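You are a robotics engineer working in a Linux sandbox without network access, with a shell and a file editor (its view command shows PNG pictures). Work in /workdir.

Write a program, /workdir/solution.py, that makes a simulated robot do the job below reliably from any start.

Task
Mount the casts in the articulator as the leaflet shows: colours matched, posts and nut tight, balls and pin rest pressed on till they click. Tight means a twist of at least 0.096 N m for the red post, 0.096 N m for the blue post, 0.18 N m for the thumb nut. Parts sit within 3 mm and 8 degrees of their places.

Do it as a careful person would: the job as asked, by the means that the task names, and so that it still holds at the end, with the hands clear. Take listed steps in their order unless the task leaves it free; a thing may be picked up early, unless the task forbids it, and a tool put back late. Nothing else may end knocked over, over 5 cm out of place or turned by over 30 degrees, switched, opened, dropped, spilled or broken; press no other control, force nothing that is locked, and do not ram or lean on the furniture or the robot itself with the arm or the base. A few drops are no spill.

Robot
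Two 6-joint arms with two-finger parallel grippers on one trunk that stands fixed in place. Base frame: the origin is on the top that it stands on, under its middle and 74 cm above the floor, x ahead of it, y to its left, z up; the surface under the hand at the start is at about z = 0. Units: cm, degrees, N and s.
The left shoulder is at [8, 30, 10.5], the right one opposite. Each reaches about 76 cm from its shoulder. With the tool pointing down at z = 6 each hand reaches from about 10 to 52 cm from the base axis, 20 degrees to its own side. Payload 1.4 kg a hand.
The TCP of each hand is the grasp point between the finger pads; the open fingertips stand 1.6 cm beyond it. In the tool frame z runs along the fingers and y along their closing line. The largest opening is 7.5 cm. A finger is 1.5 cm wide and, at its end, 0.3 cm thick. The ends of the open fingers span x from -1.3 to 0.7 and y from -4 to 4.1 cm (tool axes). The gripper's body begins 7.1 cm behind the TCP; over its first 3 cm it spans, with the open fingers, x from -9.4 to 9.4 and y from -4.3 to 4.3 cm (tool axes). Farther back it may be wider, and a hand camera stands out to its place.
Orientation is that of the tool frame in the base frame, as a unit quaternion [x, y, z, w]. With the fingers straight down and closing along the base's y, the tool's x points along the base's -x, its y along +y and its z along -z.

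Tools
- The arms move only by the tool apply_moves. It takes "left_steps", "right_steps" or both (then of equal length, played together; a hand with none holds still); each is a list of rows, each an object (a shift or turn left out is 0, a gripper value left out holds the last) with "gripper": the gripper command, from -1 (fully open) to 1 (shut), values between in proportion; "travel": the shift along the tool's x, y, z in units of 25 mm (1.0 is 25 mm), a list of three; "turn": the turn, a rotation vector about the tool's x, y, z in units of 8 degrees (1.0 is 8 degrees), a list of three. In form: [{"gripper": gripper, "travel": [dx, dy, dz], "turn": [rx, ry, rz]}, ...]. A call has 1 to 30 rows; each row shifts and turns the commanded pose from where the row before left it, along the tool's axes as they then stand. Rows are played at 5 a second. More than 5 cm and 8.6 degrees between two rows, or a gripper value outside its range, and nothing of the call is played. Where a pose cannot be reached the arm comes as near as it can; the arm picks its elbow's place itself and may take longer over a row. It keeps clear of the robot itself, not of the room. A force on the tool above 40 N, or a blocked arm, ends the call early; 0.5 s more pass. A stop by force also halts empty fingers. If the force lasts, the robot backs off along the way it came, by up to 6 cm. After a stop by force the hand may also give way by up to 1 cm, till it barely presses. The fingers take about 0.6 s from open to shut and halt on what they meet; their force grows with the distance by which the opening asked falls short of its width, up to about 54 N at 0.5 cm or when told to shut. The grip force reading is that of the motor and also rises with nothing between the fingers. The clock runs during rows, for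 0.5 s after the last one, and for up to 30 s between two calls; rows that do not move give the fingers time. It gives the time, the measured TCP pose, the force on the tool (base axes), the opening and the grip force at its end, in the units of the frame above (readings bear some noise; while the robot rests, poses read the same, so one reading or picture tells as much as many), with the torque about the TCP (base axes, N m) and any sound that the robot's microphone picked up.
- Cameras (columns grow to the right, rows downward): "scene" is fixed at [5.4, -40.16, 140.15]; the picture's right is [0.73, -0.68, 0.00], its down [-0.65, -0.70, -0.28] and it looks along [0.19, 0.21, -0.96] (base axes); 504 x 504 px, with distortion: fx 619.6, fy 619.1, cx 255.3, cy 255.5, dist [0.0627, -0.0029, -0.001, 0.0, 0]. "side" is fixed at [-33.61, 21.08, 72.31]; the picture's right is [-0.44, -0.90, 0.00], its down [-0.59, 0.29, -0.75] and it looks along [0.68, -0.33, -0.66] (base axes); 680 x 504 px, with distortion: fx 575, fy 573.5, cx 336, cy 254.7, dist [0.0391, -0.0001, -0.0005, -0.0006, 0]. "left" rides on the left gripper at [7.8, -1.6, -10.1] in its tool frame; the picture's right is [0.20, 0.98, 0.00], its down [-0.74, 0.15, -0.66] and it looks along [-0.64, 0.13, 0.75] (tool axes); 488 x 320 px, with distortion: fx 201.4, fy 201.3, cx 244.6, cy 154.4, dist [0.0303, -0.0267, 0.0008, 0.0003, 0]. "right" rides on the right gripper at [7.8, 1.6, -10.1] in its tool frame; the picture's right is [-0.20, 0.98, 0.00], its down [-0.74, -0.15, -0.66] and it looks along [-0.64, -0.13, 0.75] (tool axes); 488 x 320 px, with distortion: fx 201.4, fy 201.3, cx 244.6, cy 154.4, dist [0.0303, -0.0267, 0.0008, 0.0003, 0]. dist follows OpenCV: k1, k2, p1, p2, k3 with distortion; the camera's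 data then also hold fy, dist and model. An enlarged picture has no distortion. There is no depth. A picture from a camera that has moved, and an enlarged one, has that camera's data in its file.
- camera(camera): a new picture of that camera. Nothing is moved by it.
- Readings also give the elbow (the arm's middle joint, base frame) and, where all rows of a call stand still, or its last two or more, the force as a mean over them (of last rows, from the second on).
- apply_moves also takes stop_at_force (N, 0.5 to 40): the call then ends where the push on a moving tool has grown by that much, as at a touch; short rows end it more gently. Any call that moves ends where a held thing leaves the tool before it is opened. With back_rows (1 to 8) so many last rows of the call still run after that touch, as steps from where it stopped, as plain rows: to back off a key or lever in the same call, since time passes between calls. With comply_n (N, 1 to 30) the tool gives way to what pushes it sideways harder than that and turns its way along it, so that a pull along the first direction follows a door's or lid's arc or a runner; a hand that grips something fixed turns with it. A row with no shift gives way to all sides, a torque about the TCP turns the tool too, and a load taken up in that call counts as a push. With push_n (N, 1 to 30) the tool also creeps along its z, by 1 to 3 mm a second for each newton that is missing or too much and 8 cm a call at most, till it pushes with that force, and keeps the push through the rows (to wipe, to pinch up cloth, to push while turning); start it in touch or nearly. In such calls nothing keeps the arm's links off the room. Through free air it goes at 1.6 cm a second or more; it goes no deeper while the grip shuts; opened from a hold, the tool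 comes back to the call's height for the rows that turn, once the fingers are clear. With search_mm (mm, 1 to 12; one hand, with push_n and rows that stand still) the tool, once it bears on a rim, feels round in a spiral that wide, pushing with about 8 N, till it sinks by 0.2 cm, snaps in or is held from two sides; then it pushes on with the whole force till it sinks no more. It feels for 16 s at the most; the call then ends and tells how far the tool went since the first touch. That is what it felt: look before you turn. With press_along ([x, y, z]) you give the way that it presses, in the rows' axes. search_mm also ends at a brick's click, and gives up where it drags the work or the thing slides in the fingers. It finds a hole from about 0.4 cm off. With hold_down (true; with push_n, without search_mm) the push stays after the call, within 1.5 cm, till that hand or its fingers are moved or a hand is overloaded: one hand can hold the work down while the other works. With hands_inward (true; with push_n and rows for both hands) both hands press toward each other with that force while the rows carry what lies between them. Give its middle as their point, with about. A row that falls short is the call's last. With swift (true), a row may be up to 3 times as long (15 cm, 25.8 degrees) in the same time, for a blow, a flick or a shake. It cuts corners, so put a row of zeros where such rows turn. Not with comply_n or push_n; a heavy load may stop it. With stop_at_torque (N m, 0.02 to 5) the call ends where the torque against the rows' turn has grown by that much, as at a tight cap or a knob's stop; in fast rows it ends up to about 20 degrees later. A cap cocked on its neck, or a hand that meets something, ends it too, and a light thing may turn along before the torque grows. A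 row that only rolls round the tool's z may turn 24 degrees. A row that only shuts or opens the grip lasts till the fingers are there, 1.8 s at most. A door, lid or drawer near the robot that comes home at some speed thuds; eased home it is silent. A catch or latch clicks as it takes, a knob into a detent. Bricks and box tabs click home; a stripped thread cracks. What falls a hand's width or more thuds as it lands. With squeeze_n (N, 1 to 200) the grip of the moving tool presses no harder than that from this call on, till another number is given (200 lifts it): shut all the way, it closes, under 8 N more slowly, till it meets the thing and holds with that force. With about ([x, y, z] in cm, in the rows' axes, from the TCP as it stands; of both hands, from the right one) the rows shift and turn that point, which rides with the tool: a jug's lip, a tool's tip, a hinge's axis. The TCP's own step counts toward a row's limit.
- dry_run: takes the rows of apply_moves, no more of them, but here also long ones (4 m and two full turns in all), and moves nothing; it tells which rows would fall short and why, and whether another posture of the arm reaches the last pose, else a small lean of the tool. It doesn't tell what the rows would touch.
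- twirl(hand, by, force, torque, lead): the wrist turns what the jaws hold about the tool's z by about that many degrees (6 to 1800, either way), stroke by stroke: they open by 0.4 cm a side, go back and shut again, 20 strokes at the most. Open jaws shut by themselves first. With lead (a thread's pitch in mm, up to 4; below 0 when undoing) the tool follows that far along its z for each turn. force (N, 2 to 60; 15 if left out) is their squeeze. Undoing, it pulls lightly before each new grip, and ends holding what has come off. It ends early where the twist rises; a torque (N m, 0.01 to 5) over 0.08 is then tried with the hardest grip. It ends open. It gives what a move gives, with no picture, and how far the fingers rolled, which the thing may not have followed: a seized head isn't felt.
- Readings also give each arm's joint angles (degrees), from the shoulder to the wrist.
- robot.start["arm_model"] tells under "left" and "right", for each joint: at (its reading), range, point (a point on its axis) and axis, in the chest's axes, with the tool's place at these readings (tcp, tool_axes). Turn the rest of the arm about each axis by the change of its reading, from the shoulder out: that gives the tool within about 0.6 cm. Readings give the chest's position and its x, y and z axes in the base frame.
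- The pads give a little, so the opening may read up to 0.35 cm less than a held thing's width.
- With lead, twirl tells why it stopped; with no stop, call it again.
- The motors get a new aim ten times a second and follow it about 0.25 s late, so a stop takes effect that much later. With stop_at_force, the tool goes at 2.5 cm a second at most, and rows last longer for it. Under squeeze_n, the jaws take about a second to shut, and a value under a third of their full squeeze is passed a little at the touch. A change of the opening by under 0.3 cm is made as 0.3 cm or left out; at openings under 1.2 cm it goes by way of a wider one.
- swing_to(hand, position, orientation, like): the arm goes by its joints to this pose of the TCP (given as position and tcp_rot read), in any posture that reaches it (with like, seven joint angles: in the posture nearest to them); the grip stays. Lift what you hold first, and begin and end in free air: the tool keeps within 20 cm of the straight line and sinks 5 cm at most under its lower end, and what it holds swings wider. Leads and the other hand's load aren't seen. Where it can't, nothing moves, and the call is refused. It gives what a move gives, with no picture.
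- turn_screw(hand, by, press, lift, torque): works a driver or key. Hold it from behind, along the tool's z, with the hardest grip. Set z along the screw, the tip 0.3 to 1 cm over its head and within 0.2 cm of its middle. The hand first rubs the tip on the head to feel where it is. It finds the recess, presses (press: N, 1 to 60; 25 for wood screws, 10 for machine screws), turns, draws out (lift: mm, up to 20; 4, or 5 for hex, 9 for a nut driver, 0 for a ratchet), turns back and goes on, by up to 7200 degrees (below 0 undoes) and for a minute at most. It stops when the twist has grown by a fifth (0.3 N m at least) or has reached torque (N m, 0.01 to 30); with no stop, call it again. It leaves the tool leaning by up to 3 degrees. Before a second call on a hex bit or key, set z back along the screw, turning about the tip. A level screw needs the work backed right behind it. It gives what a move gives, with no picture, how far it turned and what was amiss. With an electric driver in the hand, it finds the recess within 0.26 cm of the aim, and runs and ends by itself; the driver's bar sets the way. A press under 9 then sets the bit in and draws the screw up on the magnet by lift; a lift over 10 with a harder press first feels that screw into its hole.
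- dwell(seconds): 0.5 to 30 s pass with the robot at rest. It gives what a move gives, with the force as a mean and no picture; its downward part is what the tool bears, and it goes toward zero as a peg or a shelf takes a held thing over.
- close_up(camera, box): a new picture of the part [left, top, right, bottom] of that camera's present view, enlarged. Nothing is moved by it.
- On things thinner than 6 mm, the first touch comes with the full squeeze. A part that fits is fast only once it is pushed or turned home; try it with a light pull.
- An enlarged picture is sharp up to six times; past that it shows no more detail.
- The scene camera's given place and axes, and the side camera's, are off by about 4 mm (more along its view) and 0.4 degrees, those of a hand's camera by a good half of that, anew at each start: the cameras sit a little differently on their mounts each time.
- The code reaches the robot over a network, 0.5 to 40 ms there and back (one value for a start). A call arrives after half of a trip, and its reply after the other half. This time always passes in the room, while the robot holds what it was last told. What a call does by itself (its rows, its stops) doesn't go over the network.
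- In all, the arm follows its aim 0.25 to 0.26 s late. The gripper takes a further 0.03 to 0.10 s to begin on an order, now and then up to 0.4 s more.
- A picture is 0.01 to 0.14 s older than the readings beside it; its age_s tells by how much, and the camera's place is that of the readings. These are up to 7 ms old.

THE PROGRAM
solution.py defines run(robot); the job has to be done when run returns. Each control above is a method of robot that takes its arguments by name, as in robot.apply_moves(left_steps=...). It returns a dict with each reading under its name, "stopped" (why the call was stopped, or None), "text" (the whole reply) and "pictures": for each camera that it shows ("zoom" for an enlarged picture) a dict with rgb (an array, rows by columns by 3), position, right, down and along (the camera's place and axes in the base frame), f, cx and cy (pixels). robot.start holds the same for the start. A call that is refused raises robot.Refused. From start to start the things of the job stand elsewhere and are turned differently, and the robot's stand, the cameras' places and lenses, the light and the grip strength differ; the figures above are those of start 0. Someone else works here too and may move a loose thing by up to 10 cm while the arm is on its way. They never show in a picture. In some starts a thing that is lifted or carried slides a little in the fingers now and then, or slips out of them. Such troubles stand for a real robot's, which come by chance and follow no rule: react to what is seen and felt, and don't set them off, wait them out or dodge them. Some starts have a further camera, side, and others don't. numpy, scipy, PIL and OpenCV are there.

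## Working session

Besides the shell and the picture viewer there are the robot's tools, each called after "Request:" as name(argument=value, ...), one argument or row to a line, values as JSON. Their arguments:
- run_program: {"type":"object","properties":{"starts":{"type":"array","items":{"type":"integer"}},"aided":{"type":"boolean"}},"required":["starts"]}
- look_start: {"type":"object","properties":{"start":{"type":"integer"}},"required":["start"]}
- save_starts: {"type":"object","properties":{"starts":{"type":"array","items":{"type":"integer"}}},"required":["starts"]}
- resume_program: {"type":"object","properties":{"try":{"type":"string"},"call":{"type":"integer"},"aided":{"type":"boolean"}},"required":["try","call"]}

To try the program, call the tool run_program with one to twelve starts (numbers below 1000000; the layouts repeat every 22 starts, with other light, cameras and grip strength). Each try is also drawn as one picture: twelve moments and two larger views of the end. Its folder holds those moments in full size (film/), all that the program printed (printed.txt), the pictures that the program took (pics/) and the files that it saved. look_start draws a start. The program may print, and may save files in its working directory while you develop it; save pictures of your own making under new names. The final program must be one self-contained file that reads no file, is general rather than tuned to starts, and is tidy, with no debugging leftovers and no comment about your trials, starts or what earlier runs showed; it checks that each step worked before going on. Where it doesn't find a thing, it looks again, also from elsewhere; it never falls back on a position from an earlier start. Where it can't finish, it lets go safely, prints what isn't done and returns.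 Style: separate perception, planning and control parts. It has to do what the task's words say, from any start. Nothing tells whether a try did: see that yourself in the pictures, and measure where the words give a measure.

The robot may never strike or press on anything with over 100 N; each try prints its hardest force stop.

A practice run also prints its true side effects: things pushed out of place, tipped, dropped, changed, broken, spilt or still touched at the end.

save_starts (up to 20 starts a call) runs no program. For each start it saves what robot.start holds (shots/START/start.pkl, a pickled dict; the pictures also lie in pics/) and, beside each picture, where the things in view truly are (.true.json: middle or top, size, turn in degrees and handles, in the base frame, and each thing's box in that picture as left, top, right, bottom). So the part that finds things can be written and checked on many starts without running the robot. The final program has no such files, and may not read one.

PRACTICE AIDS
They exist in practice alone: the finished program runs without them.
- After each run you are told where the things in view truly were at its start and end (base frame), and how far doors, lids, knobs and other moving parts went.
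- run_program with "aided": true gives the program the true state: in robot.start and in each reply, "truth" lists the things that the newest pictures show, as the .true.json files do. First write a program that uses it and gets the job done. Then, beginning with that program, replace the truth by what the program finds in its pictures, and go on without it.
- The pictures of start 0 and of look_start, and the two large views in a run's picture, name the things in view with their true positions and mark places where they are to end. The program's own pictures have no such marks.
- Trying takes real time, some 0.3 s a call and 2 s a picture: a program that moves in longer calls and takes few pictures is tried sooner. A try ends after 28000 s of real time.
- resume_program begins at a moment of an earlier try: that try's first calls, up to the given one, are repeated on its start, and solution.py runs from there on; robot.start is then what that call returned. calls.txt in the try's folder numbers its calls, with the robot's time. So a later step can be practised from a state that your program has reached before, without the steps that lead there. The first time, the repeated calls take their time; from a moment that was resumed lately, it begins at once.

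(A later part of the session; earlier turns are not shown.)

```bash
cd /workdir && cat src/a_geometry.py src/d_kinematics.py src/e_room.py
```

```text
"""Mount the casts in the dental articulator.

The file has five parts: geometry, shapes of the parts, perception, planning and control; the
job at its end puts them together. Lengths are in cm, angles in radians unless a name says
otherwise, and a pose is a 4 x 4 matrix.
"""
import contextlib
import functools
import itertools
import re
from dataclasses import dataclass, replace

import cv2
import numpy as np
from scipy.linalg import block_diag
from scipy.spatial.transform import Rotation

# ======================================================================================
# Geometry
# ======================================================================================

DEG, TURN = np.pi / 180, 2 * np.pi
X, Y, Z = np.eye(3)


def norm(v):
    return np.linalg.norm(v, axis=-1)


def unit(v):
    return v / (norm(v)[..., None] + 1e-12)


def wrap(angle):
    return (angle + np.pi) % (2 * np.pi) - np.pi


def rot(vector):
    """Rotation matrices of one or many rotation vectors."""
    return Rotation.from_rotvec(vector).as_matrix()


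def rotvec(matrix):
    return Rotation.from_matrix(matrix).as_rotvec()


def turn_onto(a, b):
    """The least rotation that takes direction a onto direction b."""
    axis = np.cross(a, b)
    return rot(unit(axis) * np.arctan2(norm(axis), a @ b))


def pose(position=(0, 0, 0), rotation=np.eye(3)):
    position, rotation = np.asarray(position, float), np.asarray(rotation, float)
    out = np.zeros(np.broadcast_shapes(position.shape[:-1], rotation.shape[:-2]) + (4, 4))
    out[..., :3, :3], out[..., :3, 3], out[..., 3, 3] = rotation, position, 1
    return out


def flat_pose(x, y, yaw=0.0, z=0.0):
    return pose((x, y, z), rot(yaw * Z))


def yaw_of(T):
    return np.arctan2(T[1, 0] - T[0, 1], T[0, 0] + T[1, 1])


def inverse(T):
    back = np.swapaxes(T[..., :3, :3], -1, -2)
    return pose(-(back @ T[..., :3, 3:])[..., 0], back)


def carry(T, points):
    """Points (n x 3) given in the frame T, in T's parent frame; T may be a stack of poses."""
    return points @ np.swapaxes(T[..., :3, :3], -1, -2) + T[..., None, :3, 3]


def point(T, p):
    return T[..., :3, :3] @ np.asarray(p, float) + T[..., :3, 3]


def shifted(T, shift):
    """T moved by a shift given in its parent frame."""
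    return pose(T[..., :3, 3] + shift, T[..., :3, :3])


def turned(T, rotation, centre):
    """T turned about a point of its parent frame."""
    return pose(centre - rotation @ centre, rotation) @ T


def nudge(step):
    """The pose of a small step: three shifts, then a rotation vector."""
    return pose(step[..., :3], rot(step[..., 3:]))


def step_of(T):
    return np.concatenate([T[..., :3, 3], rotvec(T[..., :3, :3])], -1)


def adjoint(T):
    """The matrix that expresses a small step of the frame T in T's parent frame."""
    out = np.zeros((6, 6))
    out[:3, :3] = out[3:, 3:] = T[:3, :3]
    out[:3, 3:] = np.cross(T[:3, 3], T[:3, :3].T).T
    return out


def between(A, B, fractions):
    """Poses along the straight way from A to B."""
    f = np.asarray(fractions, float)[:, None]
    spin = rotvec(A[:3, :3].T @ B[:3, :3])
    return pose(A[:3, 3] + f * (B[:3, 3] - A[:3, 3]), A[:3, :3] @ rot(f * spin))


def gap(A, B):
    """Distance and angle between two poses."""
    return norm(A[:3, 3] - B[:3, 3]), norm(rotvec(A[:3, :3].T @ B[:3, :3]))
# ======================================================================================
# Planning: the arms' kinematics and room
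# ======================================================================================

JOINTS = [0, 1, 3, 4, 5, 6]
DOWN = np.diag([-1.0, 1.0, -1.0])
FULL_OPENING = 7.5


def angle_about(axis, a, b):
    """The turn about an axis that takes direction a towards direction b."""
    return np.arctan2(np.cross(a, b) @ axis, (a * b).sum(-1) - (a @ axis) * (b @ axis))


class Chain:
    """One arm as the robot describes it: six turning joints, the middle three parallel."""

    def __init__(self, model, chest):
        self.rest = np.array(model["at"])[JOINTS] * DEG
        self.limits = np.array(model["range"])[JOINTS] * DEG
        self.points = np.array(model["point"])[JOINTS] + chest
        self.axes = unit(np.array(model["axis"])[JOINTS])
        self.tool = pose(np.array(model["tcp"]) + chest, rot(rotvec(np.array(model["tool_axes"]).T)))
        self.wrist = self.points[5] + self.axes[5] * ((self.points[4] - self.points[5]) @ self.axes[5])
        self.foot = self.points[0] * (1, 1, 0)
        self.weights = {1: (12.4, self.points[1:3].mean(0)), 2: (8.5, self.points[2:4].mean(0)), 3: (4.6, self.points[4]),
                        4: (3.5, self.wrist), 5: (7.0, point(self.tool, (-3.5, 0, -9)))}

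    def links(self, q):
        """How each link has moved from the rest posture: six poses for each posture."""
        out, T = [], np.eye(4)
        for j in range(6):
            R = rot((q[..., j, None] - self.rest[j]) * self.axes[j])
            T = T @ pose(self.points[j] - R @ self.points[j], R)
            out.append(T)
        return out

    def forward(self, q):
        return self.links(q)[5] @ self.tool

    def rates(self, q, at=(0, 0, 0)):
        """How fast a point of the tool shifts and turns (base axes) with each joint."""
        links = self.links(q)
        place = point(links[5] @ self.tool, at)
        axes = [L[..., :3, :3] @ a for L, a in zip(links, self.axes)]
        return np.stack([np.concatenate([np.cross(a, place - point(L, p)), a], -1)
                         for L, a, p in zip(links, axes, self.points)], -1)

    def torques(self, q):
        """About what torque (N m) the links' weights put on each joint."""
        links, moment, total, out = self.links(q), 0.0, 0.0, np.zeros(q.shape)
        for j in range(5, 0, -1):
            weight, centre = self.weights[j]
            moment, total = moment + weight * point(links[j], centre), total + weight
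            lever, axis = moment - total * point(links[j], self.points[j]), links[j][..., :3, :3] @ self.axes[j]
            out[..., j] = (lever[..., 0] * axis[..., 1] - lever[..., 1] * axis[..., 0]) / 100
        return out

    def slack(self, q):
        return np.minimum(q - self.limits[:, 0], self.limits[:, 1] - q).min(-1)

    def within(self, q, margin=0.3 * DEG):
        return np.clip(q, self.limits[:, 0] + margin, self.limits[:, 1] - margin)

    def solve(self, T):
        """Joint angles (elbow up) for tool poses, and how far they stay inside their range."""
        single = T.ndim == 2
        G = T.reshape(-1, 4, 4) @ inverse(self.tool)
        (a1, a2, a3, a4, a5, a6), (p1, p2, p3, p4) = self.axes, self.points[:4]
        ahead = np.cross(a2, Z)
        wrist = point(G, self.wrist) - p1
        side = np.arcsin(np.clip((self.wrist - p1) @ a2 / (norm(wrist[:, :2]) + 1e-9), -1, 1))
        t1 = angle_about(a1, ahead, wrist) - side * a1[2]
        back = rot(-t1[:, None] * a1)
        R = back @ G[:, :3, :3]
        roll_axis = R @ a6
        lean = np.cross(a5, a6) @ a2
        t5 = np.sign(lean) * (np.arcsin(np.clip(roll_axis @ a2, -1, 1)) - np.arcsin(a6 @ a2))
        R5 = rot(t5[:, None] * a5)
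        pitch = angle_about(a2, R5 @ a6, roll_axis)
        R4 = rot(pitch[:, None] * a2)
        t6 = angle_about(a6, a5, np.swapaxes(R4 @ R5, 1, 2) @ R @ a5)
        reach = (back @ wrist[..., None])[..., 0] + p1 - R4 @ (self.wrist - p4) - p2
        upper, fore = (v - np.multiply.outer(v @ a2, a2) for v in (p3 - p2, p4 - p3))
        span = norm(reach - np.outer(reach @ a2, a2))
        cosine = (span ** 2 - upper @ upper - fore @ fore) / (2 * norm(upper) * norm(fore))
        bend = np.arccos(np.clip(cosine, -1, 1)) - angle_about(a2, upper, fore)
        t2 = angle_about(a2, upper + rot(bend[:, None] * a2) @ fore, reach)
        turns = np.stack([t1, t2, bend * (a3 @ a2), (pitch - t2 - bend) * (a4 @ a2), t5, t6], -1)
        q = wrap(turns + self.rest)
        slack = np.where(np.abs(cosine) < 1, self.slack(q), -np.abs(cosine))
        return (q[0], slack[0]) if single else (q, slack)
def _finger_balls():
    """Balls (x, y outward from the pad, z, radius) that fill one finger, in tool axes."""
    balls = []
    for z, left, thick in ((1.42, -0.7, 0.3), (1.0, -1.1, 0.42), (0.5, -1.55, 0.56), (0.0, -2.0, 0.7),
                           (-0.7, -2.7, 0.95), (-1.5, -3.7, 1.25), (-2.4, -5.2, 1.7), (-3.4, -7.0, 2.2),
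                           (-4.7, -9.4, 2.4)):
        r = thick / 2
        count = int(min(5, np.ceil((0.55 - left) / (2.2 * r)) + 1))
        balls += [(x, r, z, r) for x in np.linspace(left + r, 0.55 - r, count)]
    return np.array(balls)


FINGER_BALLS = _finger_balls()


def hand_balls(opening, camera_side):
    """Balls (x, y, z, radius) that fill the hand with its camera, in tool axes."""
    fingers = [(FINGER_BALLS + (0, opening / 2, 0, 0)) * (1, side, 1, 1) for side in (1, -1)]
    body = [(x, y, -6.7, 1.5) for x in (-8.0, -5.6, -3.2, -0.7) for y in (-3.0, -1.0, 1.0, 3.0)]
    body += [(-4.56, 0, z, 3.4) for z in (-10.0, -13.0, -16.0)] + [(-8.0, 0, -9.7, 2.2)]
    body += [(x, camera_side * (x + 2) / 6.5, -11.7, 0.9) for x in (0.0, 2.0, 4.0, 6.0)]
    body += [(8.6, camera_side * 1.75, -11.0, 2.4)]
    return np.vstack(fingers + [body])


@functools.cache
def link_balls(chain):
    """Balls that fill the arm's links at the rest posture: (link, balls) pairs."""
    _, shoulder, elbow, pitch, yaw, _ = chain.points
    upward = unit(np.cross(pitch - elbow, chain.axes[1]))
    knee = elbow + 4.5 * upward + 4 * unit(pitch - elbow)

    def row(a, b, count, radius):
        return np.c_[np.linspace(a, b, count), np.full(count, radius)]

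    return [(1, row(shoulder + 0.3 * (elbow - shoulder), elbow, 5, 4.6)),
            (2, row(knee, pitch, 7, 4.3)),
            (3, np.vstack([row((pitch + yaw) / 2, yaw, 2, 4.6), [(*yaw - 2 * chain.axes[4], 4.3)]])),
            (4, row(chain.wrist, chain.wrist, 1, 3.8))]


def placed_balls(T, balls):
    centres = carry(T, balls[..., :3])
    return np.concatenate([centres, np.broadcast_to(balls[..., 3:], centres.shape[:-1] + (1,))], -1)


def arm_balls(hand, side, joints, opening, load=None):
    """Balls that fill an arm, its hand and its load (balls in tool axes), for one or many postures."""
    links = hand.footing @ np.array(hand.chain.links(joints + hand.joint_errors(hand.joints)))
    tool = links[5] @ hand.chain.tool
    balls = [placed_balls(links[k], b) for k, b in link_balls(hand.chain)]
    balls.append(placed_balls(tool, hand_balls(opening, 1 if side == "right" else -1)))
    return np.concatenate(balls + ([] if load is None else [placed_balls(tool, load)]), -2)


class Room:
    """The table top and upright boxes with rounded corners that an arm has to keep clear of."""

    def __init__(self, boxes):
        poses, self.halves, self.rounding = (np.array(column, np.float32) for column in zip(*boxes))
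        self.frames, self.centres = inverse(poses).astype(np.float32), poses[:, :3, 3]
        self.sizes = norm(self.halves)

    def clearance(self, balls, table=0.0, most=5.0):
        """The least free space, up to most, around each set of balls (n x m x 4)."""
        centres, radii = balls[..., :3].astype(np.float32), balls[..., 3].astype(np.float32)
        least = np.minimum((centres[..., 2] - radii).min(-1) + table, most)
        low, high = (centres - radii[..., None]).min(1), (centres + radii[..., None]).max(1)
        away = norm(np.maximum(np.maximum(low[:, None] - self.centres, self.centres - high[:, None]), 0))
        for k, near in enumerate((away - self.sizes < most).T):
            if not near.any():
                continue
            over = np.abs(centres[near] @ self.frames[k, :3, :3].T + self.frames[k, :3, 3]) - self.halves[k]
            dx, dy = over[..., 0] + self.rounding[k], over[..., 1] + self.rounding[k]
            flat = np.hypot(np.maximum(dx, 0), np.maximum(dy, 0)) + np.minimum(np.maximum(dx, dy), 0)
            flat -= self.rounding[k]
            tall = over[..., 2]
            distance = np.hypot(np.maximum(flat, 0), np.maximum(tall, 0)) + np.minimum(np.maximum(flat, tall), 0)
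            least[near] = np.minimum(least[near], (distance - radii[near]).min(-1))
        return least


class Guard:
    """The robot halts an arm that comes near its own body; this tells how far postures stay from that."""
    FINGER = np.array([(0.1, 0, 0.6, 0.6), (0.1, 0.8, -2.9, 0.8), (-3.5, -0.5, -3.6, 2.2),
                       (-0.2, 1.6, -6.2, 1.2), (-4.4, 0.8, -6.8, 1.9), (-8, 1.2, -6.2, 1.5)])
    HAND = np.array([(8.6, 1.9, -11.3, 1.3), (7.1, 1.9, -10.3, 1.4), (-7.3, 1.8, -7.3, 2.2), (-7.3, -1.8, -7.3, 2.2),
                     (-4.6, 0, -9.5, 3.7), (-4.6, 0, -14.5, 3), (-4.6, 0, -17.5, 3)])

    def __init__(self, chain, side):
        self.chain, self.hand = chain, self.HAND * (1, 1 if side == "right" else -1, 1, 1)
        feet = [(pose(chain.foot * (1, side, 1)), (1.7, 8.8, 4.4), 0.1) for side in (1, -1)]
        self.fixed = Room(feet + [(pose(), (1.9, 1.9, 7.2), 1.9), (MAST_POSE @ pose(40 * Z), (0.1, 0.1, 40), 0.1)])
        _, shoulder, elbow, pitch, yaw, _ = chain.points
        self.shoulder = np.array([(*shoulder, 5.0), (*chain.foot[:2], shoulder[2], 4.8)])
        self.upper = np.c_[shoulder + np.outer((0.15, 0.3, 0.45, 0.6), elbow - shoulder), (4.9, 3.9, 4.1, 3.0)]
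        self.wrist = np.array([(*pitch, 4.3), (*yaw, 3.7)])

    def clearance(self, joints, opening):
        links = self.chain.links(joints)
        fingers = [(self.FINGER + (0, opening / 2, 0, 0)) * (1, side, 1, 1) for side in (1, -1)]
        hand = placed_balls(links[5] @ self.chain.tool, np.vstack([self.hand, *fingers]))
        arm = np.hstack([placed_balls(links[0], self.shoulder), placed_balls(links[1], self.upper)])[:, None]
        apart = norm(hand[:, :, None, :3] - arm[..., :3]) - hand[:, :, None, 3] - arm[..., 3]
        fixed = self.fixed.clearance(np.hstack([hand, placed_balls(links[3], self.wrist)]), np.inf, 8.0) - 2.5
        return np.minimum(apart.min((1, 2)), fixed)


JOINT_WEIGHTS = np.array([40.0, 40.0, 35.0, 25.0, 20.0, 14.0])


def joint_way(a, b, step=1.5):
    count = int(np.ceil(norm((b - a) * JOINT_WEIGHTS) / step)) + 1
    return np.linspace(a, b, max(count, 2))


def find_route(start, goal, clearance, draw, margin):
    """Postures that lead from start to goal and keep a margin, except close to their ends."""
    ends = np.array([start, goal])
    at_ends = np.minimum(clearance(ends) - 0.15, margin)

    def free(a, b):
        way = joint_way(a, b)
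        away = norm((way[:, None] - ends) * JOINT_WEIGHTS)
        needed = np.minimum((at_ends + 0.1 * away).min(1), margin)
        return all((clearance(way[s]) >= needed[s]).all() for s in (np.s_[len(way) // 2 % 4::4], np.s_[:]))

    if free(start, goal):
        return [start, goal]
    random = np.random.default_rng(0)
    trees = [([start], [None]), ([goal], [None])]

    def grow(tree, aim, longest):
        nodes, parents = tree
        distances = norm((np.array(nodes) - aim) * JOINT_WEIGHTS)
        k = int(distances.argmin())
        new = nodes[k] + (aim - nodes[k]) * min(1, longest / (distances[k] + 1e-9))
        if not free(nodes[k], new):
            return None
        nodes.append(new)
        parents.append(k)
        return new

    def branch(tree):
        k, out = len(tree[0]) - 1, []
        while k is not None:
            out.append(tree[0][k])
            k = tree[1][k]
        return out

    for turn, aim in enumerate(draw(random)):
        new = grow(trees[turn % 2], aim, random.uniform(6, 30))
        if new is not None and grow(trees[1 - turn % 2], new, np.inf) is not None:
            route = branch(trees[0])[::-1] + branch(trees[1])[1:]
            break
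    else:
        return None
    for _ in range(2):
        dense = [route[0]] + [q for a, b in zip(route, route[1:]) for q in joint_way(a, b, 8)[1:]]
        route, k = [dense[0]], 0
        while k < len(dense) - 1:
            k = next((j for j in range(len(dense) - 1, k + 1, -1) if free(dense[k], dense[j])), k + 1)
            route.append(dense[k])
        route = route[::-1]
    return route
```

```bash
cd /workdir && cat src/f_planner.py src/f_steps.py
```

```text
# ======================================================================================
# Planning: grips and moves
# ======================================================================================

PAD = np.array([(x, 0, z) for z in np.arange(1.55, -1.6, -0.1) for x in np.arange(0.55, max(-1.5, 0.9 * z - 1.95), -0.1)])


@dataclass
class Grip:
    """A pose of the tool in a part's frame, the part's width between the pads, and a penalty.

    With a skew the hand comes turned about the upright, and the closing fingers turn the part.
    """
    pose: np.ndarray
    width: float
    cost: float = 0.0
    spare: float = 1.3
    skew: float = 0.0

    @property
    def opening(self):
        return min(self.width + self.spare, FULL_OPENING)

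    def on(self, T):
        """Where the tool goes for this grip on a part at the pose T."""
        tool = T @ self.pose
        return turned(tool, rot(self.skew * Z), tool[:3, 3])


def grips_at(centre, heights, width, yaws=(0,), tilts=range(-50, 51, 10), cost=0.0):
    """Grips whose pads close on an upright line of a part, between two heights.

    At yaw 0 they close along the part's y. A tilt turns the tool about its closing line.
    """
    out = []
    for tilt in tilts:
        lean = DOWN @ rot(tilt * DEG * Y)
        pad = PAD @ lean.T
        lift = heights[0] - pad[:, 2].min()
        ahead = -pad[pad[:, 2] + lift < heights[1] + 0.01, 0].mean() if tilt else 0.0
        out += [Grip(flat_pose(*centre, yaw * DEG) @ pose((ahead, 0, lift), lean), width, cost) for yaw in yaws]
    return out


def side_grips(heights, width):
    """Grips on a round part that lies on its side, with the fingertips just clear of the table."""
    out = []
    for tilt in (45, 50, 55, 60, 70, 80, 90, 100, 110, 120, 130, 135):
        for side in (1, -1):
            lean = DOWN @ rot(side * tilt * DEG * Y)
            pad = PAD @ lean.T
            ahead = -side * (width / 2 - 0.2 - (-side * pad[:, 0]).max())
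            touching = pad[np.abs(pad[:, 0] + ahead) < 0.1, 2]
            lift = max(np.mean(heights) - touching.mean(), (heights[0] - pad[:, 2].min()) if tilt < 90 else -np.inf)
            out.append(Grip(pose((ahead, 0, lift), lean), width, 0.3))
    return out


def end_grips(length):
    """Grips on both ends of a short round part that lies on its side."""
    lying = pose(length / 2 * Z, np.array([-Y, Z, -X]).T)
    return [Grip(lying @ grip.pose, length, 1.0) for grip in grips_at((0, 0), (-0.65, 0.5), length, both_ways(0))]


def tip_presses(centre, radius):
    """Poses in which the nearly shut fingertips bear on a ball, or with radius 0 on a flat top."""
    out = []
    for tilt in range(-20, 21, 5):
        lean = DOWN @ rot(tilt * DEG * Y)
        tip = (-0.5 * np.sign(tilt) * (radius == 0), 0, 1.55 + 0.9 * radius)
        out.append(Grip(pose(centre - lean @ tip, lean), 0.0, abs(tilt) / 10, 0.6))
    return out


def both_ways(*yaws):
    return [yaw + half for yaw in yaws for half in (0, 180)]


def cast_grips(heights):
    slanted = [g for s in (-1, 1) for g in grips_at((-0.51 * s, 0.14), heights, 6.5, both_ways(52 * s), cost=0.5)]
    return grips_at((0, 0), heights, 5.6, both_ways(0)) + grips_at((0, 1.4), heights, 6.65, both_ways(90), cost=0.5) + slanted


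ANY_YAW = range(0, 360, 15)
GRIPS = {
    "base": grips_at((0, 0.5), (0.5, 1.5), 6.4, both_ways(90)) + grips_at((0, -4), (0.5, 1.5), 6.4, both_ways(90), cost=0.5),
    "red post": grips_at((0, 0), (4.2, 6.7), 1.8, tilts=range(-70, 71, 10)) + side_grips((4.2, 6.7), 1.8),
    "beam": grips_at((0, 0), (0.15, 1.0), 2.2),
    "red ball": grips_at((0, 0), (0.25, 1.3), 1.8) + side_grips((0.15, 1.3), 1.8),
    "green plate": grips_at((0, 0), (0.2, 1.0), 5.6, ANY_YAW),
    "pin rest": grips_at((0, 0), (0.25, 1.2), 3.0),
    "lower cast": cast_grips((0.9, 2.3)),
    "wax bite": grips_at((0, -0.2), (0.15, 1.0), 5.1, both_ways(0)) + grips_at((0, 1.0), (0.15, 1.0), 6.6, both_ways(90), cost=0.5),
    "upper cast": cast_grips((2.0, 3.7)),
    "upper arm": grips_at((0, 2.6), (0.45, 1.2), 2.4, both_ways(90)),
    "incisal pin": grips_at((0, 0), (10.0, 11.6), 1.4, tilts=range(-35, 16, 5))
    + grips_at((0, 0), (10.0, 11.6), 1.4, tilts=(-60, -50, -40, 30, 40, 50), cost=4) + side_grips((10.0, 11.6), 1.4),
    "thumb nut": grips_at((0, 0), (0.3, 1.6), 2.8),
}
GRIPS.update({"blue post": GRIPS["red post"], "blue ball": GRIPS["red ball"], "orange plate": GRIPS["green plate"]})
OFF_CENTRE_GRIPS = {
    "red ball": end_grips(2.58),
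    "blue ball": end_grips(2.58),
    "upper arm": [g for x in (-2.7, 2.7) for g in grips_at((x, 5.78), (0.45, 1.2), 2.4, both_ways(0))],
    "beam": [g for x in (-3.5, 3.5) for g in grips_at((x, 0), (0.15, 1.0), 2.2)],
}
SCREW_GRIPS = {name: grips_at((0, 0), heights, width, tilts=(0, 5, -5, 10, -10, 20, -20, 30, -30, 40, -40, 50, -50)) for name, heights, width in (
    ("red post", (4.2, 6.7), 1.8), ("blue post", (4.2, 6.7), 1.8), ("thumb nut", (0.3, 1.6), 2.8))}
PRESSES = {"red ball": tip_presses(1.88 * Z, 0.7), "blue ball": tip_presses(1.88 * Z, 0.7), "pin rest": tip_presses(1.2 * Z, 0)}


def alike(name, T):
    """The turns about its own z that leave a part at the pose T as it is; on its side, y ends level."""
    if name not in ROUND_PARTS:
        yaws = np.array([0, np.pi][:1 + (name == "beam")])
    elif lies(T):
        yaws = np.arctan2(T[2, 1], T[2, 0]) + np.array([0, np.pi])
    else:
        yaws = np.array(ANY_YAW) * DEG - yaw_of(T)
    return pose(rotation=rot(yaws[:, None] * Z))


def solid_box(solid, margin):
    """The centre, half sizes and corner radius of a box around a solid."""
    halves = np.ptp(solid.corners, axis=0) / 2
    corners = np.abs(solid.corners - solid.centre)[:, :2]
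    rounding = max(r for r in np.linspace(0, halves[:2].min(), 9)
                   if norm(np.maximum(corners - halves[:2] + r, 0)).max() < r + 0.06)
    return solid.centre, halves + margin, rounding + margin


def box_balls(centre, halves, rounding):
    radius = max(halves.min(), 0.6)
    inner = np.maximum(halves - radius, 0)
    places = np.array(list(itertools.product(*(np.linspace(-h, h, int(np.ceil(h / radius)) + 1) for h in inner))))
    flat = np.maximum(np.abs(places[:, :2]) - halves[:2] + rounding, 0)
    excess = np.maximum(norm(flat) - max(rounding - radius, 0), 0) * (rounding > radius)
    places[:, :2] -= np.sign(places[:, :2]) * unit(flat) * excess[:, None]
    return np.c_[centre + places, np.full(len(places), radius)]


BOXES = {name: [solid_box(s, 0.4 * (name in SCENERY)) for s in shape.solids] for name, shape in SHAPES.items()}
BALLS = {name: np.vstack([box_balls(*box) for box in boxes]) for name, boxes in BOXES.items() if name not in SCENERY}


PARKINGS = np.array([(-15, -22, 106, 75, 90, 0), (-45, -22, 106, 75, 90, 0), (-60, 15, 80, 60, 90, 0)]) * DEG
CAUTIONS = 0.6, 0.1, -0.4
RELAY_COST = 3.0
SIGHT_LINE = np.linspace((7.8, 0, -10, 0), (3.8, 0, -2.5, 0), 6)


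@dataclass
class Leg:
    """One carry: the hand, its grip, the pose to put the part in, and whether that is its seat."""
    side: str
    grip: Grip
    goal: np.ndarray
    cost: float
    last: bool = False


class Planner:
    """Finds postures, routes and grips that keep clear of everything that is known."""

    def __init__(self, belief, eyes):
        self.belief, self.eyes, self.working = belief, eyes, None
        self.guards = {side: Guard(hand.chain, side) for side, hand in belief.hands.items()}
        self.obstacles = [(MAST_POSE @ pose(45 * Z), (2.6, 2.6, 45), 2.6), (pose(), (5.3, 5.3, 5), 5.3), (pose(), (4.3, 4.3, 11), 4.3)]
        self.caution, self.parking = CAUTIONS[0], PARKINGS[0]
        self.restless, self.random = 0.0, np.random.default_rng(0)

    def somehow(self, *plans):
        """What one of these ways of planning finds, as cautiously and with the idle arm as little aside as will do."""
        for self.caution, plan, self.parking in itertools.product(CAUTIONS, plans, PARKINGS):
            found = plan()
            if found is not None:
                return found
        self.caution, self.parking = CAUTIONS[0], PARKINGS[0]
        return None

    def held(self, side):
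        return [n for n in SHAPES if self.belief.root(n) == side]

    def load(self, side):
        """Balls that fill what a hand holds, in tool axes."""
        loads = [placed_balls(self.belief.frames[n].pose, BALLS[n]) for n in self.held(side)]
        return np.vstack(loads) if loads else None

    def room(self, side, moved=None, parked=False):
        """What one arm has to keep clear of, now or once the other is parked; moved gives other poses for some things."""
        poses = {n: self.belief.pose(n) for n in self.belief.known(SHAPES) if self.belief.root(n) is None}
        poses.update(moved or {})
        boxes = [(T @ pose(centre), halves, rounding) for n, T in poses.items() if T is not None
                 for centre, halves, rounding in BOXES[n]]
        for other, hand in self.belief.hands.items():
            boxes += [(T @ pose(hand.chain.foot), (3.7, 10.1, 6.7), 0.1) for T in (np.eye(4), hand.footing)]
            if other != side:
                boxes.append((pose(hand.chain.foot + (0, 0, 7)), (5.5, 5.5, 8), 5.5))
                balls = arm_balls(hand, other, self.parking if parked else hand.joints, FULL_OPENING)
                boxes += [(pose(b[:3]), (b[3] + 4,) * 3, b[3] + 4) for b in balls[balls[:, 3] > 0.75][::2]]
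        return Room(boxes + self.obstacles)

    def clearance(self, side, room, joints, opening, load=None, table=0.0):
        balls = arm_balls(self.belief.hands[side], side, joints, opening, load)
        guard = self.guards[side].clearance(joints, opening) - self.caution - self.restless / 3
        return np.minimum(room.clearance(balls, table), guard)

    def route(self, side, goal, opening):
        """Postures that lead the arm, with what it holds, to the posture goal."""
        hand, room, load = self.belief.hands[side], self.room(side), self.load(side)
        if self.clearance(side, room, goal[None], opening, load)[0] < -0.5:
            raise Trouble(f"something is in the {side} arm's way")

        def draw(random):
            for reach in (0.15, 0.3, 0.5, 0.9, 1.3):
                low, high = np.minimum(hand.joints, goal) - reach, np.maximum(hand.joints, goal) + reach
                yield from hand.chain.within(random.uniform(low, high, (60, 6)), 3 * DEG)

        for margin in (2.5, 1.2):
            route = find_route(hand.joints, goal, lambda q: self.clearance(side, room, q, opening, load), draw, margin)
            if route is not None:
                return np.array(route)
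        raise Trouble(f"the {side} arm finds no free way")

    def eased(self, side, T):
        """The posture for a pose, with the tool leaning outward as far as the wrist needs it."""
        hand = self.belief.hands[side]
        axis = unit(np.cross(T[:3, 3] - hand.chain.foot, Z))
        joints, slack = hand.joints_for(np.array([turned(T, rot(a * DEG * axis), T[:3, 3]) for a in range(0, 50, 3)]))
        return joints[np.argmax(slack > 2 * DEG)] if slack.max() > 2 * DEG else None

    def over(self, side, T, heights, opening):
        """The posture at the first of these heights over a pose that the arm reaches freely, or else at the last."""
        room, load = self.room(side), self.load(side)
        for height in heights:
            joints = self.eased(side, shifted(T, height * Z))
            if joints is not None and self.clearance(side, room, joints[None], opening, load)[0] > 0:
                break
        return joints

    def tool_costs(self, side, tools, openings, room, lift):
        """How bad each pose of the tool is for a hand that comes to it from above; inf where it won't do."""
        hand = self.belief.hands[side]
        costs = np.full(len(tools), np.inf)
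        use = np.flatnonzero(tools[:, 2, 2] < -0.2)
        if not len(use):
            return costs
        ways = [hand.joints_for(shifted(tools[use], height * Z)) for height in (0, lift)]
        slack = np.min([s for _, s in ways], 0)
        for opening in np.unique(openings[use][slack > 1.5 * DEG]):
            pick = np.flatnonzero((slack > 1.5 * DEG) & (openings[use] == opening))
            low, high = (q[pick] for q, _ in ways)
            free = self.clearance(side, room, low, opening, table=0.45)
            for share in (0.5, 1):
                still = free > 0.15
                if still.any():
                    free[still] = np.minimum(free[still], self.clearance(side, room, (low + share * (high - low))[still], opening))
            hidden = 2 * (1.2 - room.clearance(placed_balls(tools[use[pick]], SIGHT_LINE), np.inf)).clip(0, 1.5)
            costs[use[pick]] = np.where(free > 0.15, 0.5 / free.clip(0.1) + 6 * DEG / slack[pick] + hidden, np.inf)
        return costs + np.arccos(-tools[:, 2, 2].clip(-1, 1)) / (40 * DEG)

    def grip_costs(self, side, name, grips, T, lift, among=None):
        """For each grip on a part at the pose T: how bad it is, and the best turn of it about the part."""
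        turns = alike(name, T)
        among = np.arange(len(grips)) if among is None else np.flatnonzero(among)
        tools = T @ turns @ np.array([grips[k].pose for k in among])[:, None]
        openings = np.repeat([grips[k].opening for k in among], len(turns))
        costs = np.full((len(grips), len(turns)), np.inf)
        room = self.room(side, {name: T}, parked=True)
        costs[among] = self.tool_costs(side, tools.reshape(-1, 4, 4), openings, room, lift).reshape(len(among), -1)
        costs += self.restless * self.random.random(costs.shape[0])[:, None]
        return costs.min(1) + [g.cost / 2 for g in grips], turns[costs.argmin(1)]

    def viewpoint(self, side, target, roll, distance=10):
        """A free posture from which a hand's camera sees a point, with the tool rolled by that much."""
        hand, room = self.belief.hands[side], self.room(side, parked=True)
        outward = np.arctan2(*(target - hand.chain.foot)[1::-1])
        for farther, lean in itertools.product((0, 4, 8, 14, 20), (10, 20, 30, 0, 40, 50, -10)):
            R = rot(outward * Z) @ rot(-lean * DEG * Y) @ DOWN @ rot(roll * DEG * Z)
            joints, slack = hand.joints_for(pose(target - R @ (2, 0, distance + farther), R))
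            if slack > 3 * DEG and self.clearance(side, room, joints[None], FULL_OPENING)[0] > 4:
                return joints
        return None

    def aside(self, side, joints, opening):
        """A free posture like this one, but with the camera swung round the tool for a second view."""
        hand = self.belief.hands[side]
        rolls = np.outer(np.array([55, 45, 35]) * DEG, [1, -1]).ravel() * np.sign(hand.joints[5] - joints[5] + 1e-6)
        postures = joints + np.outer(rolls, np.eye(6)[5])
        free = self.clearance(side, self.room(side), postures, opening, self.load(side))
        fine = (free > 1.2) & (hand.chain.slack(postures) > 1.5 * DEG)
        return postures[fine.argmax()] if fine.any() else None

    def approach(self, name, grips):
        """The hand and the grip that come best to just over a part, or None."""
        raised = [replace(g, pose=shifted(g.pose, 0.6 * Z)) for g in grips]
        ways = {side: self.grip_costs(side, name, raised, self.belief.pose(name), 0.5) for side in SIDES}
        side = min(SIDES, key=lambda s: ways[s][0].min() + self.change_cost(s))
        costs, turns = ways[side]
        k = costs.argmin()
        return (side, replace(grips[k], pose=turns[k] @ grips[k].pose)) if np.isfinite(costs[k]) else None

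    def change_cost(self, side):
        return 0.0 if side == self.working else 0.5

    def sweep(self, name, T, grips):
        """The hand, the grip and the angle of the longest clockwise stroke that turns a part at T."""
        yaws = -np.arange(0, 720, 6) * DEG
        turns = pose(rotation=rot(yaws[:, None] * Z))
        strokes = []
        for side, grip in itertools.product(SIDES, grips):
            room = self.room(side, {name: T}, parked=True)
            costs = self.tool_costs(side, T @ turns[:60] @ grip.pose, np.full(60, grip.opening), room, 0.6)
            fine = np.tile(costs < 6, 2)
            for first in np.flatnonzero(fine[:60] & ~np.roll(fine, 1)[:60]):
                count = np.argmin(fine[first:])
                worth = min(count, 34) * (1 - 0.12 * (costs[(first + np.arange(count)) % 60].mean() + self.change_cost(side)))
                first, count = first + max(count - 34, 0) // 2, min(count, 34)
                strokes.append((worth, side, replace(grip, pose=turns[first] @ grip.pose), (count - 1) * 6 * DEG))
        return max(strokes, key=lambda s: s[0])[1:] if strokes else None

    def handy_rests(self, name, T, sides, near):
        """For each of a few places that these hands reach well: the free poses in which a part at T may be left there."""
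        spots = grid_of([(14, -45), (52, 46)], 3.0)
        rests = pose(level(spots, 0))[:, None] @ resting_poses(name, T)
        balls, free, awkward = placed_balls(rests.reshape(-1, 4, 4), BALLS[name]), np.inf, 0.05 * norm(spots - near[:2])
        for side in sides:
            room, outward = self.room(side, {name: None}, True), spots - self.belief.hands[side].chain.foot[:2]
            free = np.minimum(free, room.clearance(balls, np.inf).reshape(len(spots), -1))
            tools = pose(level(spots, 3), rot(np.arctan2(*outward.T[::-1])[:, None] * Z) @ rot(-10 * DEG * Y) @ DOWN)
            awkward += (np.abs(norm(outward) - 34) + self.tool_costs(side, tools, np.full(len(spots), 5.0), room, 3)) / len(sides)
        order = np.argsort(awkward - 2 * free.mean(1))
        order = order[np.isfinite(awkward[order]) & (free[order].max(1) > 2)]
        return [rests[k][free[k] > 2] for k in order[spread_out(spots[order], 7, 6)]]

    def transfer(self, name, T, goal, lift, drop):
        """The first leg of a part's way from T to its goal: straight there, or to a rest on the table for a new grip."""
        grips = GRIPS[name]
        takes = {side: self.grip_costs(side, name, grips, T, lift) for side in SIDES}
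        gives = {side: self.grip_costs(side, name, grips, goal, drop) for side in SIDES}

        def leg(side, take, give, to):
            costs = take[0] + give[0]
            k = costs.argmin()
            grip = replace(grips[k], pose=take[1][k] @ grips[k].pose)
            return Leg(side, grip, to @ give[1][k] @ inverse(take[1][k]), costs[k], to is goal)

        plans = [[leg(side, takes[side], gives[side], goal)] for side in SIDES]

        def cost(plan):
            return sum(one.cost for one in plan) + RELAY_COST * (len(plan) - 1) + self.change_cost(plan[0].side)

        for first, second in sorted(itertools.product(SIDES, SIDES), key=lambda p: takes[p[0]][0].min() + gives[p[1]][0].min()):
            floor = takes[first][0].min() + gives[second][0].min() + RELAY_COST + 2
            if min(map(cost, plans)) <= floor + 1:
                break
            for rests in self.handy_rests(name, T, {first, second}, goal[:3, 3]):
                if min(map(cost, plans)) <= floor + 1:
                    break
                for rest in rests:
                    put = self.grip_costs(first, name, grips, rest, 1.5, np.isfinite(takes[first][0]))
                    if np.isfinite(put[0].min()):
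                        again = self.grip_costs(second, name, grips, rest, 1.5, np.isfinite(gives[second][0]))
                        plans.append([leg(first, takes[first], put, rest), leg(second, again, gives[second], goal)])
        best = min(plans, key=cost)
        return best[0] if np.isfinite(cost(best)) else None

    def put_away(self, side, name, grip, fall=0.0):
        """Legs that take a part in this grip to handy places on the table, or so little over it; the best first."""
        T, room, legs = self.belief.pose(name), self.room(side, {name: None}, True), []
        for rest in itertools.chain(*self.handy_rests(name, T, [side], T[:3, 3])):
            rests = rest @ alike(name, np.eye(4))
            costs = self.tool_costs(side, shifted(rests @ grip.pose, fall * Z), np.full(len(rests), grip.opening), room, 1.5)
            costs[np.abs((rests @ grip.pose)[:, 2, 1]) > 0.14] = np.inf
            legs.append(Leg(side, grip, rests[costs.argmin()], costs.min()))
        return sorted((leg for leg in legs if np.isfinite(leg.cost)), key=lambda leg: leg.cost)

    def bring_nearer(self, name, T, goal, lift, drop):
        """A leg that takes a part, by whatever grip reaches it, to a place from where it can go on; or None."""
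        grips = [replace(g, pose=turn @ g.pose, skew=skew * DEG, spare=g.spare + abs(skew) / 20, cost=g.cost + abs(skew) / 10)
                 for turn in alike(name, T) for g in GRIPS[name] + OFF_CENTRE_GRIPS.get(name, [])
                 for skew in range(-30, 31, 10) if not skew or lies(T) or name not in ROUND_PARTS]
        tools, openings = np.array([g.on(T) for g in grips]), np.array([g.opening for g in grips])
        costs = np.array([self.tool_costs(side, tools, openings, self.room(side, parked=True), lift) for side in SIDES])
        costs += [g.cost + self.restless * self.random.random() for g in grips]
        best = zip(*np.unravel_index(np.argsort(costs, None)[:min(np.isfinite(costs).sum(), 3)], costs.shape))
        legs = (leg for hand, k in best for leg in self.put_away(SIDES[hand], name, grips[k])[:24:2])
        return next((leg for leg in legs if self.transfer(name, leg.goal, goal, 1.5, drop)), None)

    def room_for_posts(self):
        """Where a stud is too near an arm's foot to screw a post on: a leg that slides the base a little. Else None."""
        T, feet = self.belief.pose("base"), np.array([hand.chain.foot for hand in self.belief.hands.values()])

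        def room_at(B):
            return norm(carry(B, np.array([step.seat for step in STEPS[:2]]))[:, None] - feet).min()

        if room_at(T) > 12.5:
            return None
        middle, room = point(T, SHAPES["base"].centre), self.room("left", {"base": None}, True)
        goals = [shifted(turned(T, rot(yaw * DEG * Z), middle), shift)
                 for shift in level(np.vstack([circle(3.4)[::2], circle(2)[::5]]), 0) for yaw in range(-18, 19, 6)]
        for goal in sorted(goals, key=room_at, reverse=True)[:40]:
            if room.clearance(placed_balls(between(T, goal, (0.5, 1)), BALLS["base"]), np.inf).min() > 0.8:
                leg = self.somehow(lambda: self.transfer("base", T, goal, 1.5, 1.5))
                if leg and leg.last:
                    return leg
        return None

    def next_leg(self, step, seat):
        task = step.name, self.belief.pose(step.name), seat, step.lift, step.entry + 0.7
        leg = self.somehow(lambda: self.transfer(*task), lambda: self.bring_nearer(*task))
        if leg is None:
            raise Trouble(f"no hand can bring the {step.name} to its place")
        return leg


def spread_out(spots, apart, count):
    """The numbers of the first few spots that lie this far apart."""
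    out = []
    for k, spot in enumerate(spots):
        if len(out) < count and (norm(spots[out] - spot) >= apart).all():
            out.append(k)
    return out


def resting_poses(name, T):
    """The poses in which a part that is now at T may be left on the table, with its middle over the origin."""
    yaws = np.arange(0, 360, 45) * DEG
    count = 0 if name == "incisal pin" else 1 if name in ROUND_PARTS else 4 if name == "beam" else 8
    standing = [flat_pose(0, 0, yaw) for yaw in yaws[:count]]
    may_lie = name == "incisal pin" or lies(T) and name in ROUND_PARTS
    return np.array(standing + [lying_pose(name, 0, 0, yaw) for yaw in yaws if may_lie])
# ======================================================================================
# Planning: the leaflet's steps
# ======================================================================================


@dataclass
class Step:
    """How one part goes on. Its seat is given in the base's frame, and the heights count from there.

    The part first meets what it goes onto at the height entry, and sinks to the height rest;
    it may be let go so much higher as it falls by itself. One that is screwed goes on by so many
    turns, till it bears the twist (N m).
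    """
    name: str
    seat: tuple
    onto: tuple
    entry: float
    rest: float = 0.0
    falls: float = 0.25
    lift: float = 1.5
    squeeze: float = 20.0
    pressed: bool = False
    turns: int = 0
    twist: float = 0.0


STEPS = [
    Step("blue post", (5.5, 5.8, 1.5), ("base",), 1.2, 0.42, lift=2.0, squeeze=25, turns=4, twist=0.096),
    Step("red post", (-5.5, 5.8, 1.5), ("base",), 1.2, 0.42, lift=2.0, squeeze=25, turns=4, twist=0.096),
    Step("beam", (0, 5.8, 8.3), ("base", "red post", "blue post"), 2.0, squeeze=30),
    Step("blue ball", (5.5, 5.8, 9.3), ("blue post", "beam"), 1.0, 0.2, 0.55, squeeze=35, pressed=True),
    Step("red ball", (-5.5, 5.8, 9.3), ("red post", "beam"), 1.0, 0.2, 0.55, squeeze=35, pressed=True),
    Step("green plate", (0, 0, 1.5), ("base",), 0.6),
    Step("pin rest", (0, -6.8, 1.5), ("base",), 0.7, 0.2, pressed=True),
    Step("lower cast", (0, 0, 2.5), ("green plate",), 0.6),
    Step("wax bite", (0, 0.55, 5.8), ("lower cast",), 0.5, squeeze=4),
    Step("upper cast", (0, 0, 6.4), ("wax bite", "lower cast"), 0.7),
    Step("orange plate", (0, 0, 10.15), ("upper cast",), 0.6),
    Step("upper arm", (0, 0, 10.85), ("orange plate", "red ball", "blue ball"), 2.1, squeeze=40),
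    Step("incisal pin", (0, -6.8, 2.7), ("upper arm",), 9.6, lift=3.5, squeeze=30),
    Step("thumb nut", (0, 0, 12.05), ("orange plate", "upper arm"), 1.15, 0.57, turns=6, twist=0.18),
]
SEATS = {"base": np.eye(4)} | {step.name: pose(step.seat) for step in STEPS}
```

```bash
cd /workdir && cat src/g_arm.py src/i_job.py
```

```text
# ======================================================================================
# Control: moving one arm
# ======================================================================================

FRICTION = np.array([0.15, 0.33, 0.33, 0.33, 0.22, 0.18]) * DEG
STIFFNESS = np.array([80, 80, 80, 10, 10, 10]) * 100.0


class Trouble(Exception):
    """A step that did not work out."""


class Unseen(Trouble):
    """A thing is not where it was believed to be."""

    def __init__(self, name):
        super().__init__(f"the {name} is not where it was")
        self.name = name


def rows_between(A, B, shift=4.8, turn=8.4 * DEG):
    """Rows of apply_moves that take the commanded pose from A to B."""
    distance, angle = gap(A, B)
    way = between(A, B, np.linspace(0, 1, int(max(distance / shift, angle / turn)) + 2))
    return [{"travel": (s[:3] / 2.5).tolist(), "turn": (s[3:] / (8 * DEG)).tolist()}
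            for s in step_of(inverse(way[:-1]) @ way[1:])]


class Arm:
    """Moves one hand to true poses, in spite of the errors of its readings and of friction."""

    def __init__(self, robot, side, belief, eyes):
        self.robot, self.side, self.belief, self.eyes = robot, side, belief, eyes
        self.hand = belief.hands[side]
        self.chain, self.reading = self.hand.chain, robot.start
        self.aim, self.droop = reading_pose(robot.start, side), np.zeros(6)
        self.aim_known = self.leaning = False

    @property
    def pose(self):
        return self.hand.pose

    @property
    def opening(self):
        return self.reading[f"{self.side}_grip_width"]

    @property
    def force(self):
        return np.array(self.reading.get(f"{self.side}_mean force", self.reading[f"{self.side}_contact_force"]))

    @property
    def twist(self):
        """The torque about the upright that works against a clockwise turn, with the joints' friction in it."""
        return self.reading[f"{self.side}_wrist_torque"][2]

    def call(self, control, **arguments):
        try:
            self.reading = getattr(self.robot, control)(**arguments)
        except self.robot.Refused as refusal:
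            self.lose_aim()
            raise Trouble(f"the robot refused a move: {refusal}") from refusal
        for side in SIDES:
            self.belief.follow(side, self.reading)
            self.eyes.openings[side] = self.reading[f"{side}_grip_width"]
        if self.reading["stopped"] or "out of reach" in self.reading["text"]:
            self.lose_aim()
        if "left the tool" in (self.reading["stopped"] or ""):
            raise Trouble(f"a part slipped out of the {self.side} hand")
        leant, self.leaning = self.leaning, " leant on " in self.reading["text"]
        if self.leaning and not leant:
            raise Trouble(f"the {self.side} arm touched something")
        short = re.search(r"short by ([\d.]+) cm and ([\d.]+) deg", self.reading["text"])
        if short and ("would meet" in self.reading["text"] or float(short[1]) > 1 or float(short[2]) > 4):
            raise Trouble(f"the {self.side} arm fell {short[0]}rees")
        return self.reading

    def lose_aim(self):
        """After a stop or a control that moves by itself, the commanded pose is only roughly known."""
        self.aim, self.aim_known = self.chain.forward(self.hand.joints + self.droop), False

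    def regain_aim(self):
        if not self.aim_known:
            self.aim = self.chain.forward(self.chain.within(self.hand.joints + self.droop))
            with contextlib.suppress(Trouble):
                self.call("swing_to", hand=self.side, position=self.aim[:3, 3].tolist(),
                          orientation=Rotation.from_matrix(self.aim[:3, :3]).as_quat().tolist(),
                          like=self.reading[f"{self.side}_joint angles"])
                self.aim_known = not self.reading["stopped"]

    def command(self, postures, gripper=None):
        """Command these postures one after the other."""
        aims = [self.aim, *self.chain.forward(self.chain.within(np.array(postures)))]
        rows = [(row, b) for a, b in zip(aims, aims[1:]) for row in rows_between(a, b)]
        for first in range(0, len(rows), 30):
            steps = [row if gripper is None else dict(row, gripper=gripper) for row, _ in rows[first:first + 30]]
            self.aim = aims[-1]
            if self.call("apply_moves", **{f"{self.side}_steps": steps})["stopped"]:
                raise Trouble(f"the {self.side} arm was {self.reading['stopped']}")

    def _postures(self, way):
        """The postures for true poses that lead on from here in small steps."""
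        postures, slack = self.hand.joints_for(way)
        if slack.min() < -5 * DEG or np.abs(np.diff(postures, axis=0, prepend=[self.hand.joints])).max() > 25 * DEG:
            raise Trouble(f"the {self.side} arm does not reach there")
        return postures

    def _lead(self, goal):
        """The readings at which the joints are truly at goal, and how far the command must lead them."""
        way = goal - self.hand.joints - self.hand.play
        goal = goal - np.clip(self.hand.play - 5 * way, -self.hand.PLAY, self.hand.PLAY)
        return goal, self.droop + np.clip(2.3 * (goal - self.hand.joints), -FRICTION, FRICTION)

    def travel(self, route, opening=None):
        """Follow a route of postures through free air."""
        self.regain_aim()
        way = np.vstack([route[:1]] + [joint_way(a, b, 0.5)[1:] for a, b in zip(route, route[1:])])
        poses = self.chain.forward(way)
        steps = step_of(inverse(poses[:-1]) @ poses[1:])
        effort = np.r_[0, np.cumsum(np.maximum(norm(steps[:, :3]) / 4.2, norm(steps[:, 3:]) / (7.6 * DEG)) + 1e-6)]
        paces = np.convolve(np.ones(int(effort[-1]) + 1), (0.3, 0.4, 0.3))
        marks = np.cumsum(paces) * effort[-1] / paces.sum()
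        postures = np.array([np.interp(marks, effort, column) for column in way.T]).T
        lead = self.droop + np.clip(np.diff(postures, axis=0, prepend=way[:1]), -FRICTION, FRICTION)
        self.command(postures + lead, None if opening is None else gripper_value(opening))

    def glide(self, T, pace=1.0, learn=True):
        """Move straight to the true pose T, by pace cm a row at most."""
        distance, angle = gap(self.pose, T)
        count = int(max(distance / pace, angle / (4 * DEG))) + 1
        way = self._postures(between(self.pose, T, np.arange(1, count + 1) / count))
        goal, lead = self._lead(way[-1])
        self.command(way + (goal - way[-1]) + lead)
        if learn:
            self.droop += 0.45 * np.clip(goal - self.hand.joints, -0.6 * DEG, 0.6 * DEG)

    def _give(self, joints, at, force):
        """How far the command must lie beyond postures for a point of the tool to push down with a force."""
        return -force * self.chain.rates(joints + self.hand.joint_errors(joints), at)[..., 2, :] / STIFFNESS

    def trace(self, way, push=0.0):
        """Follow true poses that lie a row apart, pushing down with a force."""
        postures = self._postures(way)
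        lead = self.droop + np.clip(2 * np.diff(postures, axis=0), -FRICTION, FRICTION)
        self.command(postures[1:] + lead + self._give(postures[1:], (0, 0, 0), push))

    def bear_down(self, T, at, force):
        """Aim at the true pose T, and so far beyond it that a point of the tool pushes down with that force."""
        joints = self.hand.joints_for(T)[0]
        self.command([joints + self.droop + self._give(joints, at, force)] * 2)

    def settle(self, T, at=(0, 0, 0), within=(0.06, 0.15), tries=5, pace=1.0):
        """Glide till a point of the tool is where T puts it, within a level and an upright tolerance."""
        for _ in range(tries):
            miss = point(T, at) - point(self.pose, at)
            if norm(miss[:2]) < within[0] and abs(miss[2]) < within[1] and gap(self.pose, T)[1] < 0.8 * DEG:
                return
            self.glide(T, pace)

    def fingers(self, opening, **options):
        return self.call("apply_moves", **{f"{self.side}_steps": [{"gripper": gripper_value(opening)}]}, **options)


def gripper_value(opening):
    return float(np.clip(1 - 2 * opening / FULL_OPENING, -1, 1))


# ======================================================================================
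# The job
# ======================================================================================

ATTEMPTS = 7


class Job:
    """Goes through the leaflet's steps, and gets over what goes wrong in each."""

    def __init__(self, robot):
        self.bench = Bench(robot)
        self.belief, self.placed, self.done = self.bench.belief, set(), []

    def survey(self):
        bench = self.bench
        lost = bench.finder.search("scene", [name for name in SHAPES if name not in IN_BOARD])
        for arm in bench.arms.values():
            bench.park(arm, PARKINGS[0])
        bench.find(lost)

    def get_ready(self):
        """Measure the errors of both arms, and slide the base a little if a stud is too near an arm's foot."""
        bench = self.bench
        for side in sorted(set(SIDES) - bench.calibrated, reverse=True):
            bench.use(side)
        leg = None if self.placed or bench.base_slid or self.belief.root(STEPS[0].name) else bench.planner.room_for_posts()
        if leg:
            bench.slide_base(leg)

    def keep_track(self):
        """Find again whatever has been moved or lost."""
        loose = [n for n in SHAPES if self.belief.frames[n].parent is None]
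        known = self.belief.known(loose)
        lost = self.bench.finder.gone(known) + [n for n in loose if n not in known and n not in SCENERY]
        if lost:
            self.bench.find(lost)

    def attempt(self, step):
        bench = self.bench
        self.keep_track()
        self.get_ready()
        if step.name not in self.placed:
            if self.belief.root(step.name) is None:
                bench.fetch(step)
            bench.place(step)
            self.placed.add(step.name)
        if step.turns:
            (Screwing if step.onto[0] == "base" else StackScrewing)(bench, step).run()
        if step.pressed:
            bench.press(step)

    def recover(self, step, trouble, regrip):
        """Get the hand clear, find out where the part is, and put it down if it needs a new grip."""
        bench, name = self.bench, step.name
        arm = bench.arms[bench.planner.working or "left"]
        arm.call("dwell", seconds=0.5)
        held = self.belief.root(name) == arm.side
        aside, height, _ = bench.astray(step)
        if held and arm.opening > bench.leg.grip.width - 0.7:
            bench.rise(arm, max(step.entry + 1 - height, 1) if aside < 1.5 else 1)
            if regrip or not bench.leg.last:
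                self.put_away(name)
        else:
            arm.fingers(min(max(arm.opening, 1) + 1.3, FULL_OPENING))
            bench.rise(arm, 3)
            if held:
                self.find_dropped(step, arm, aside < 0.6)
        if isinstance(trouble, Unseen):
            self.relocate(trouble.name)

    def put_away(self, name, fall=0.0):
        bench = self.bench
        legs = bench.planner.put_away(bench.leg.side, name, bench.leg.grip, fall)
        if legs:
            bench.leave(name, legs[0])

    def find_dropped(self, step, arm, over_seat):
        """A part that slipped out right over its seat may have gone on by itself."""
        bench, name = self.bench, step.name
        if over_seat:
            self.belief.put(name, "base", pose(np.add(step.seat, step.rest * Z)), spread((0.2, 0.2, 0.3), 3))
            bench.check_seated(arm, step)
            self.placed.add(name)
        else:
            self.belief.lose(name)

    def relocate(self, name):
        """Search for a thing; one that stood in the board may have been moved with that."""
        self.placed.discard(name)
        if self.belief.frames[name].parent == "board":
            self.bench.find(["board"])
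            if self.bench.eyes.look("scene", [name])[name].match > 0.35:
                return
        self.bench.find([name])

    def do(self, step):
        trouble = None
        for attempt in range(ATTEMPTS):
            self.bench.planner.restless = 0.7 * max(attempt - 1, 0)
            try:
                if trouble:
                    self.recover(step, trouble, regrip=attempt % 2 == 0)
                self.attempt(step)
                self.done.append(step.name)
                return
            except Trouble as new:
                trouble = new
        self.give_up(step)
        raise trouble

    def give_up(self, step):
        """Leave the part on the table if it is still in the hand."""
        with contextlib.suppress(Trouble):
            self.recover(step, Trouble(), regrip=True)
        for fall in (0.0, 0.6, 1.2):
            with contextlib.suppress(Trouble):
                if self.belief.root(step.name):
                    self.put_away(step.name, fall)

    def withdraw(self):
        for arm in self.bench.arms.values():
            with contextlib.suppress(Trouble):
                self.bench.park(arm, PARKINGS[0])


def run(robot):
    job = Job(robot)
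    try:
        job.survey()
        for step in STEPS:
            job.do(step)
    except Trouble as trouble:
        print(f"Stopped: {trouble}. Not done: {', '.join(step.name for step in STEPS if step.name not in job.done)}.")
    job.withdraw()
```

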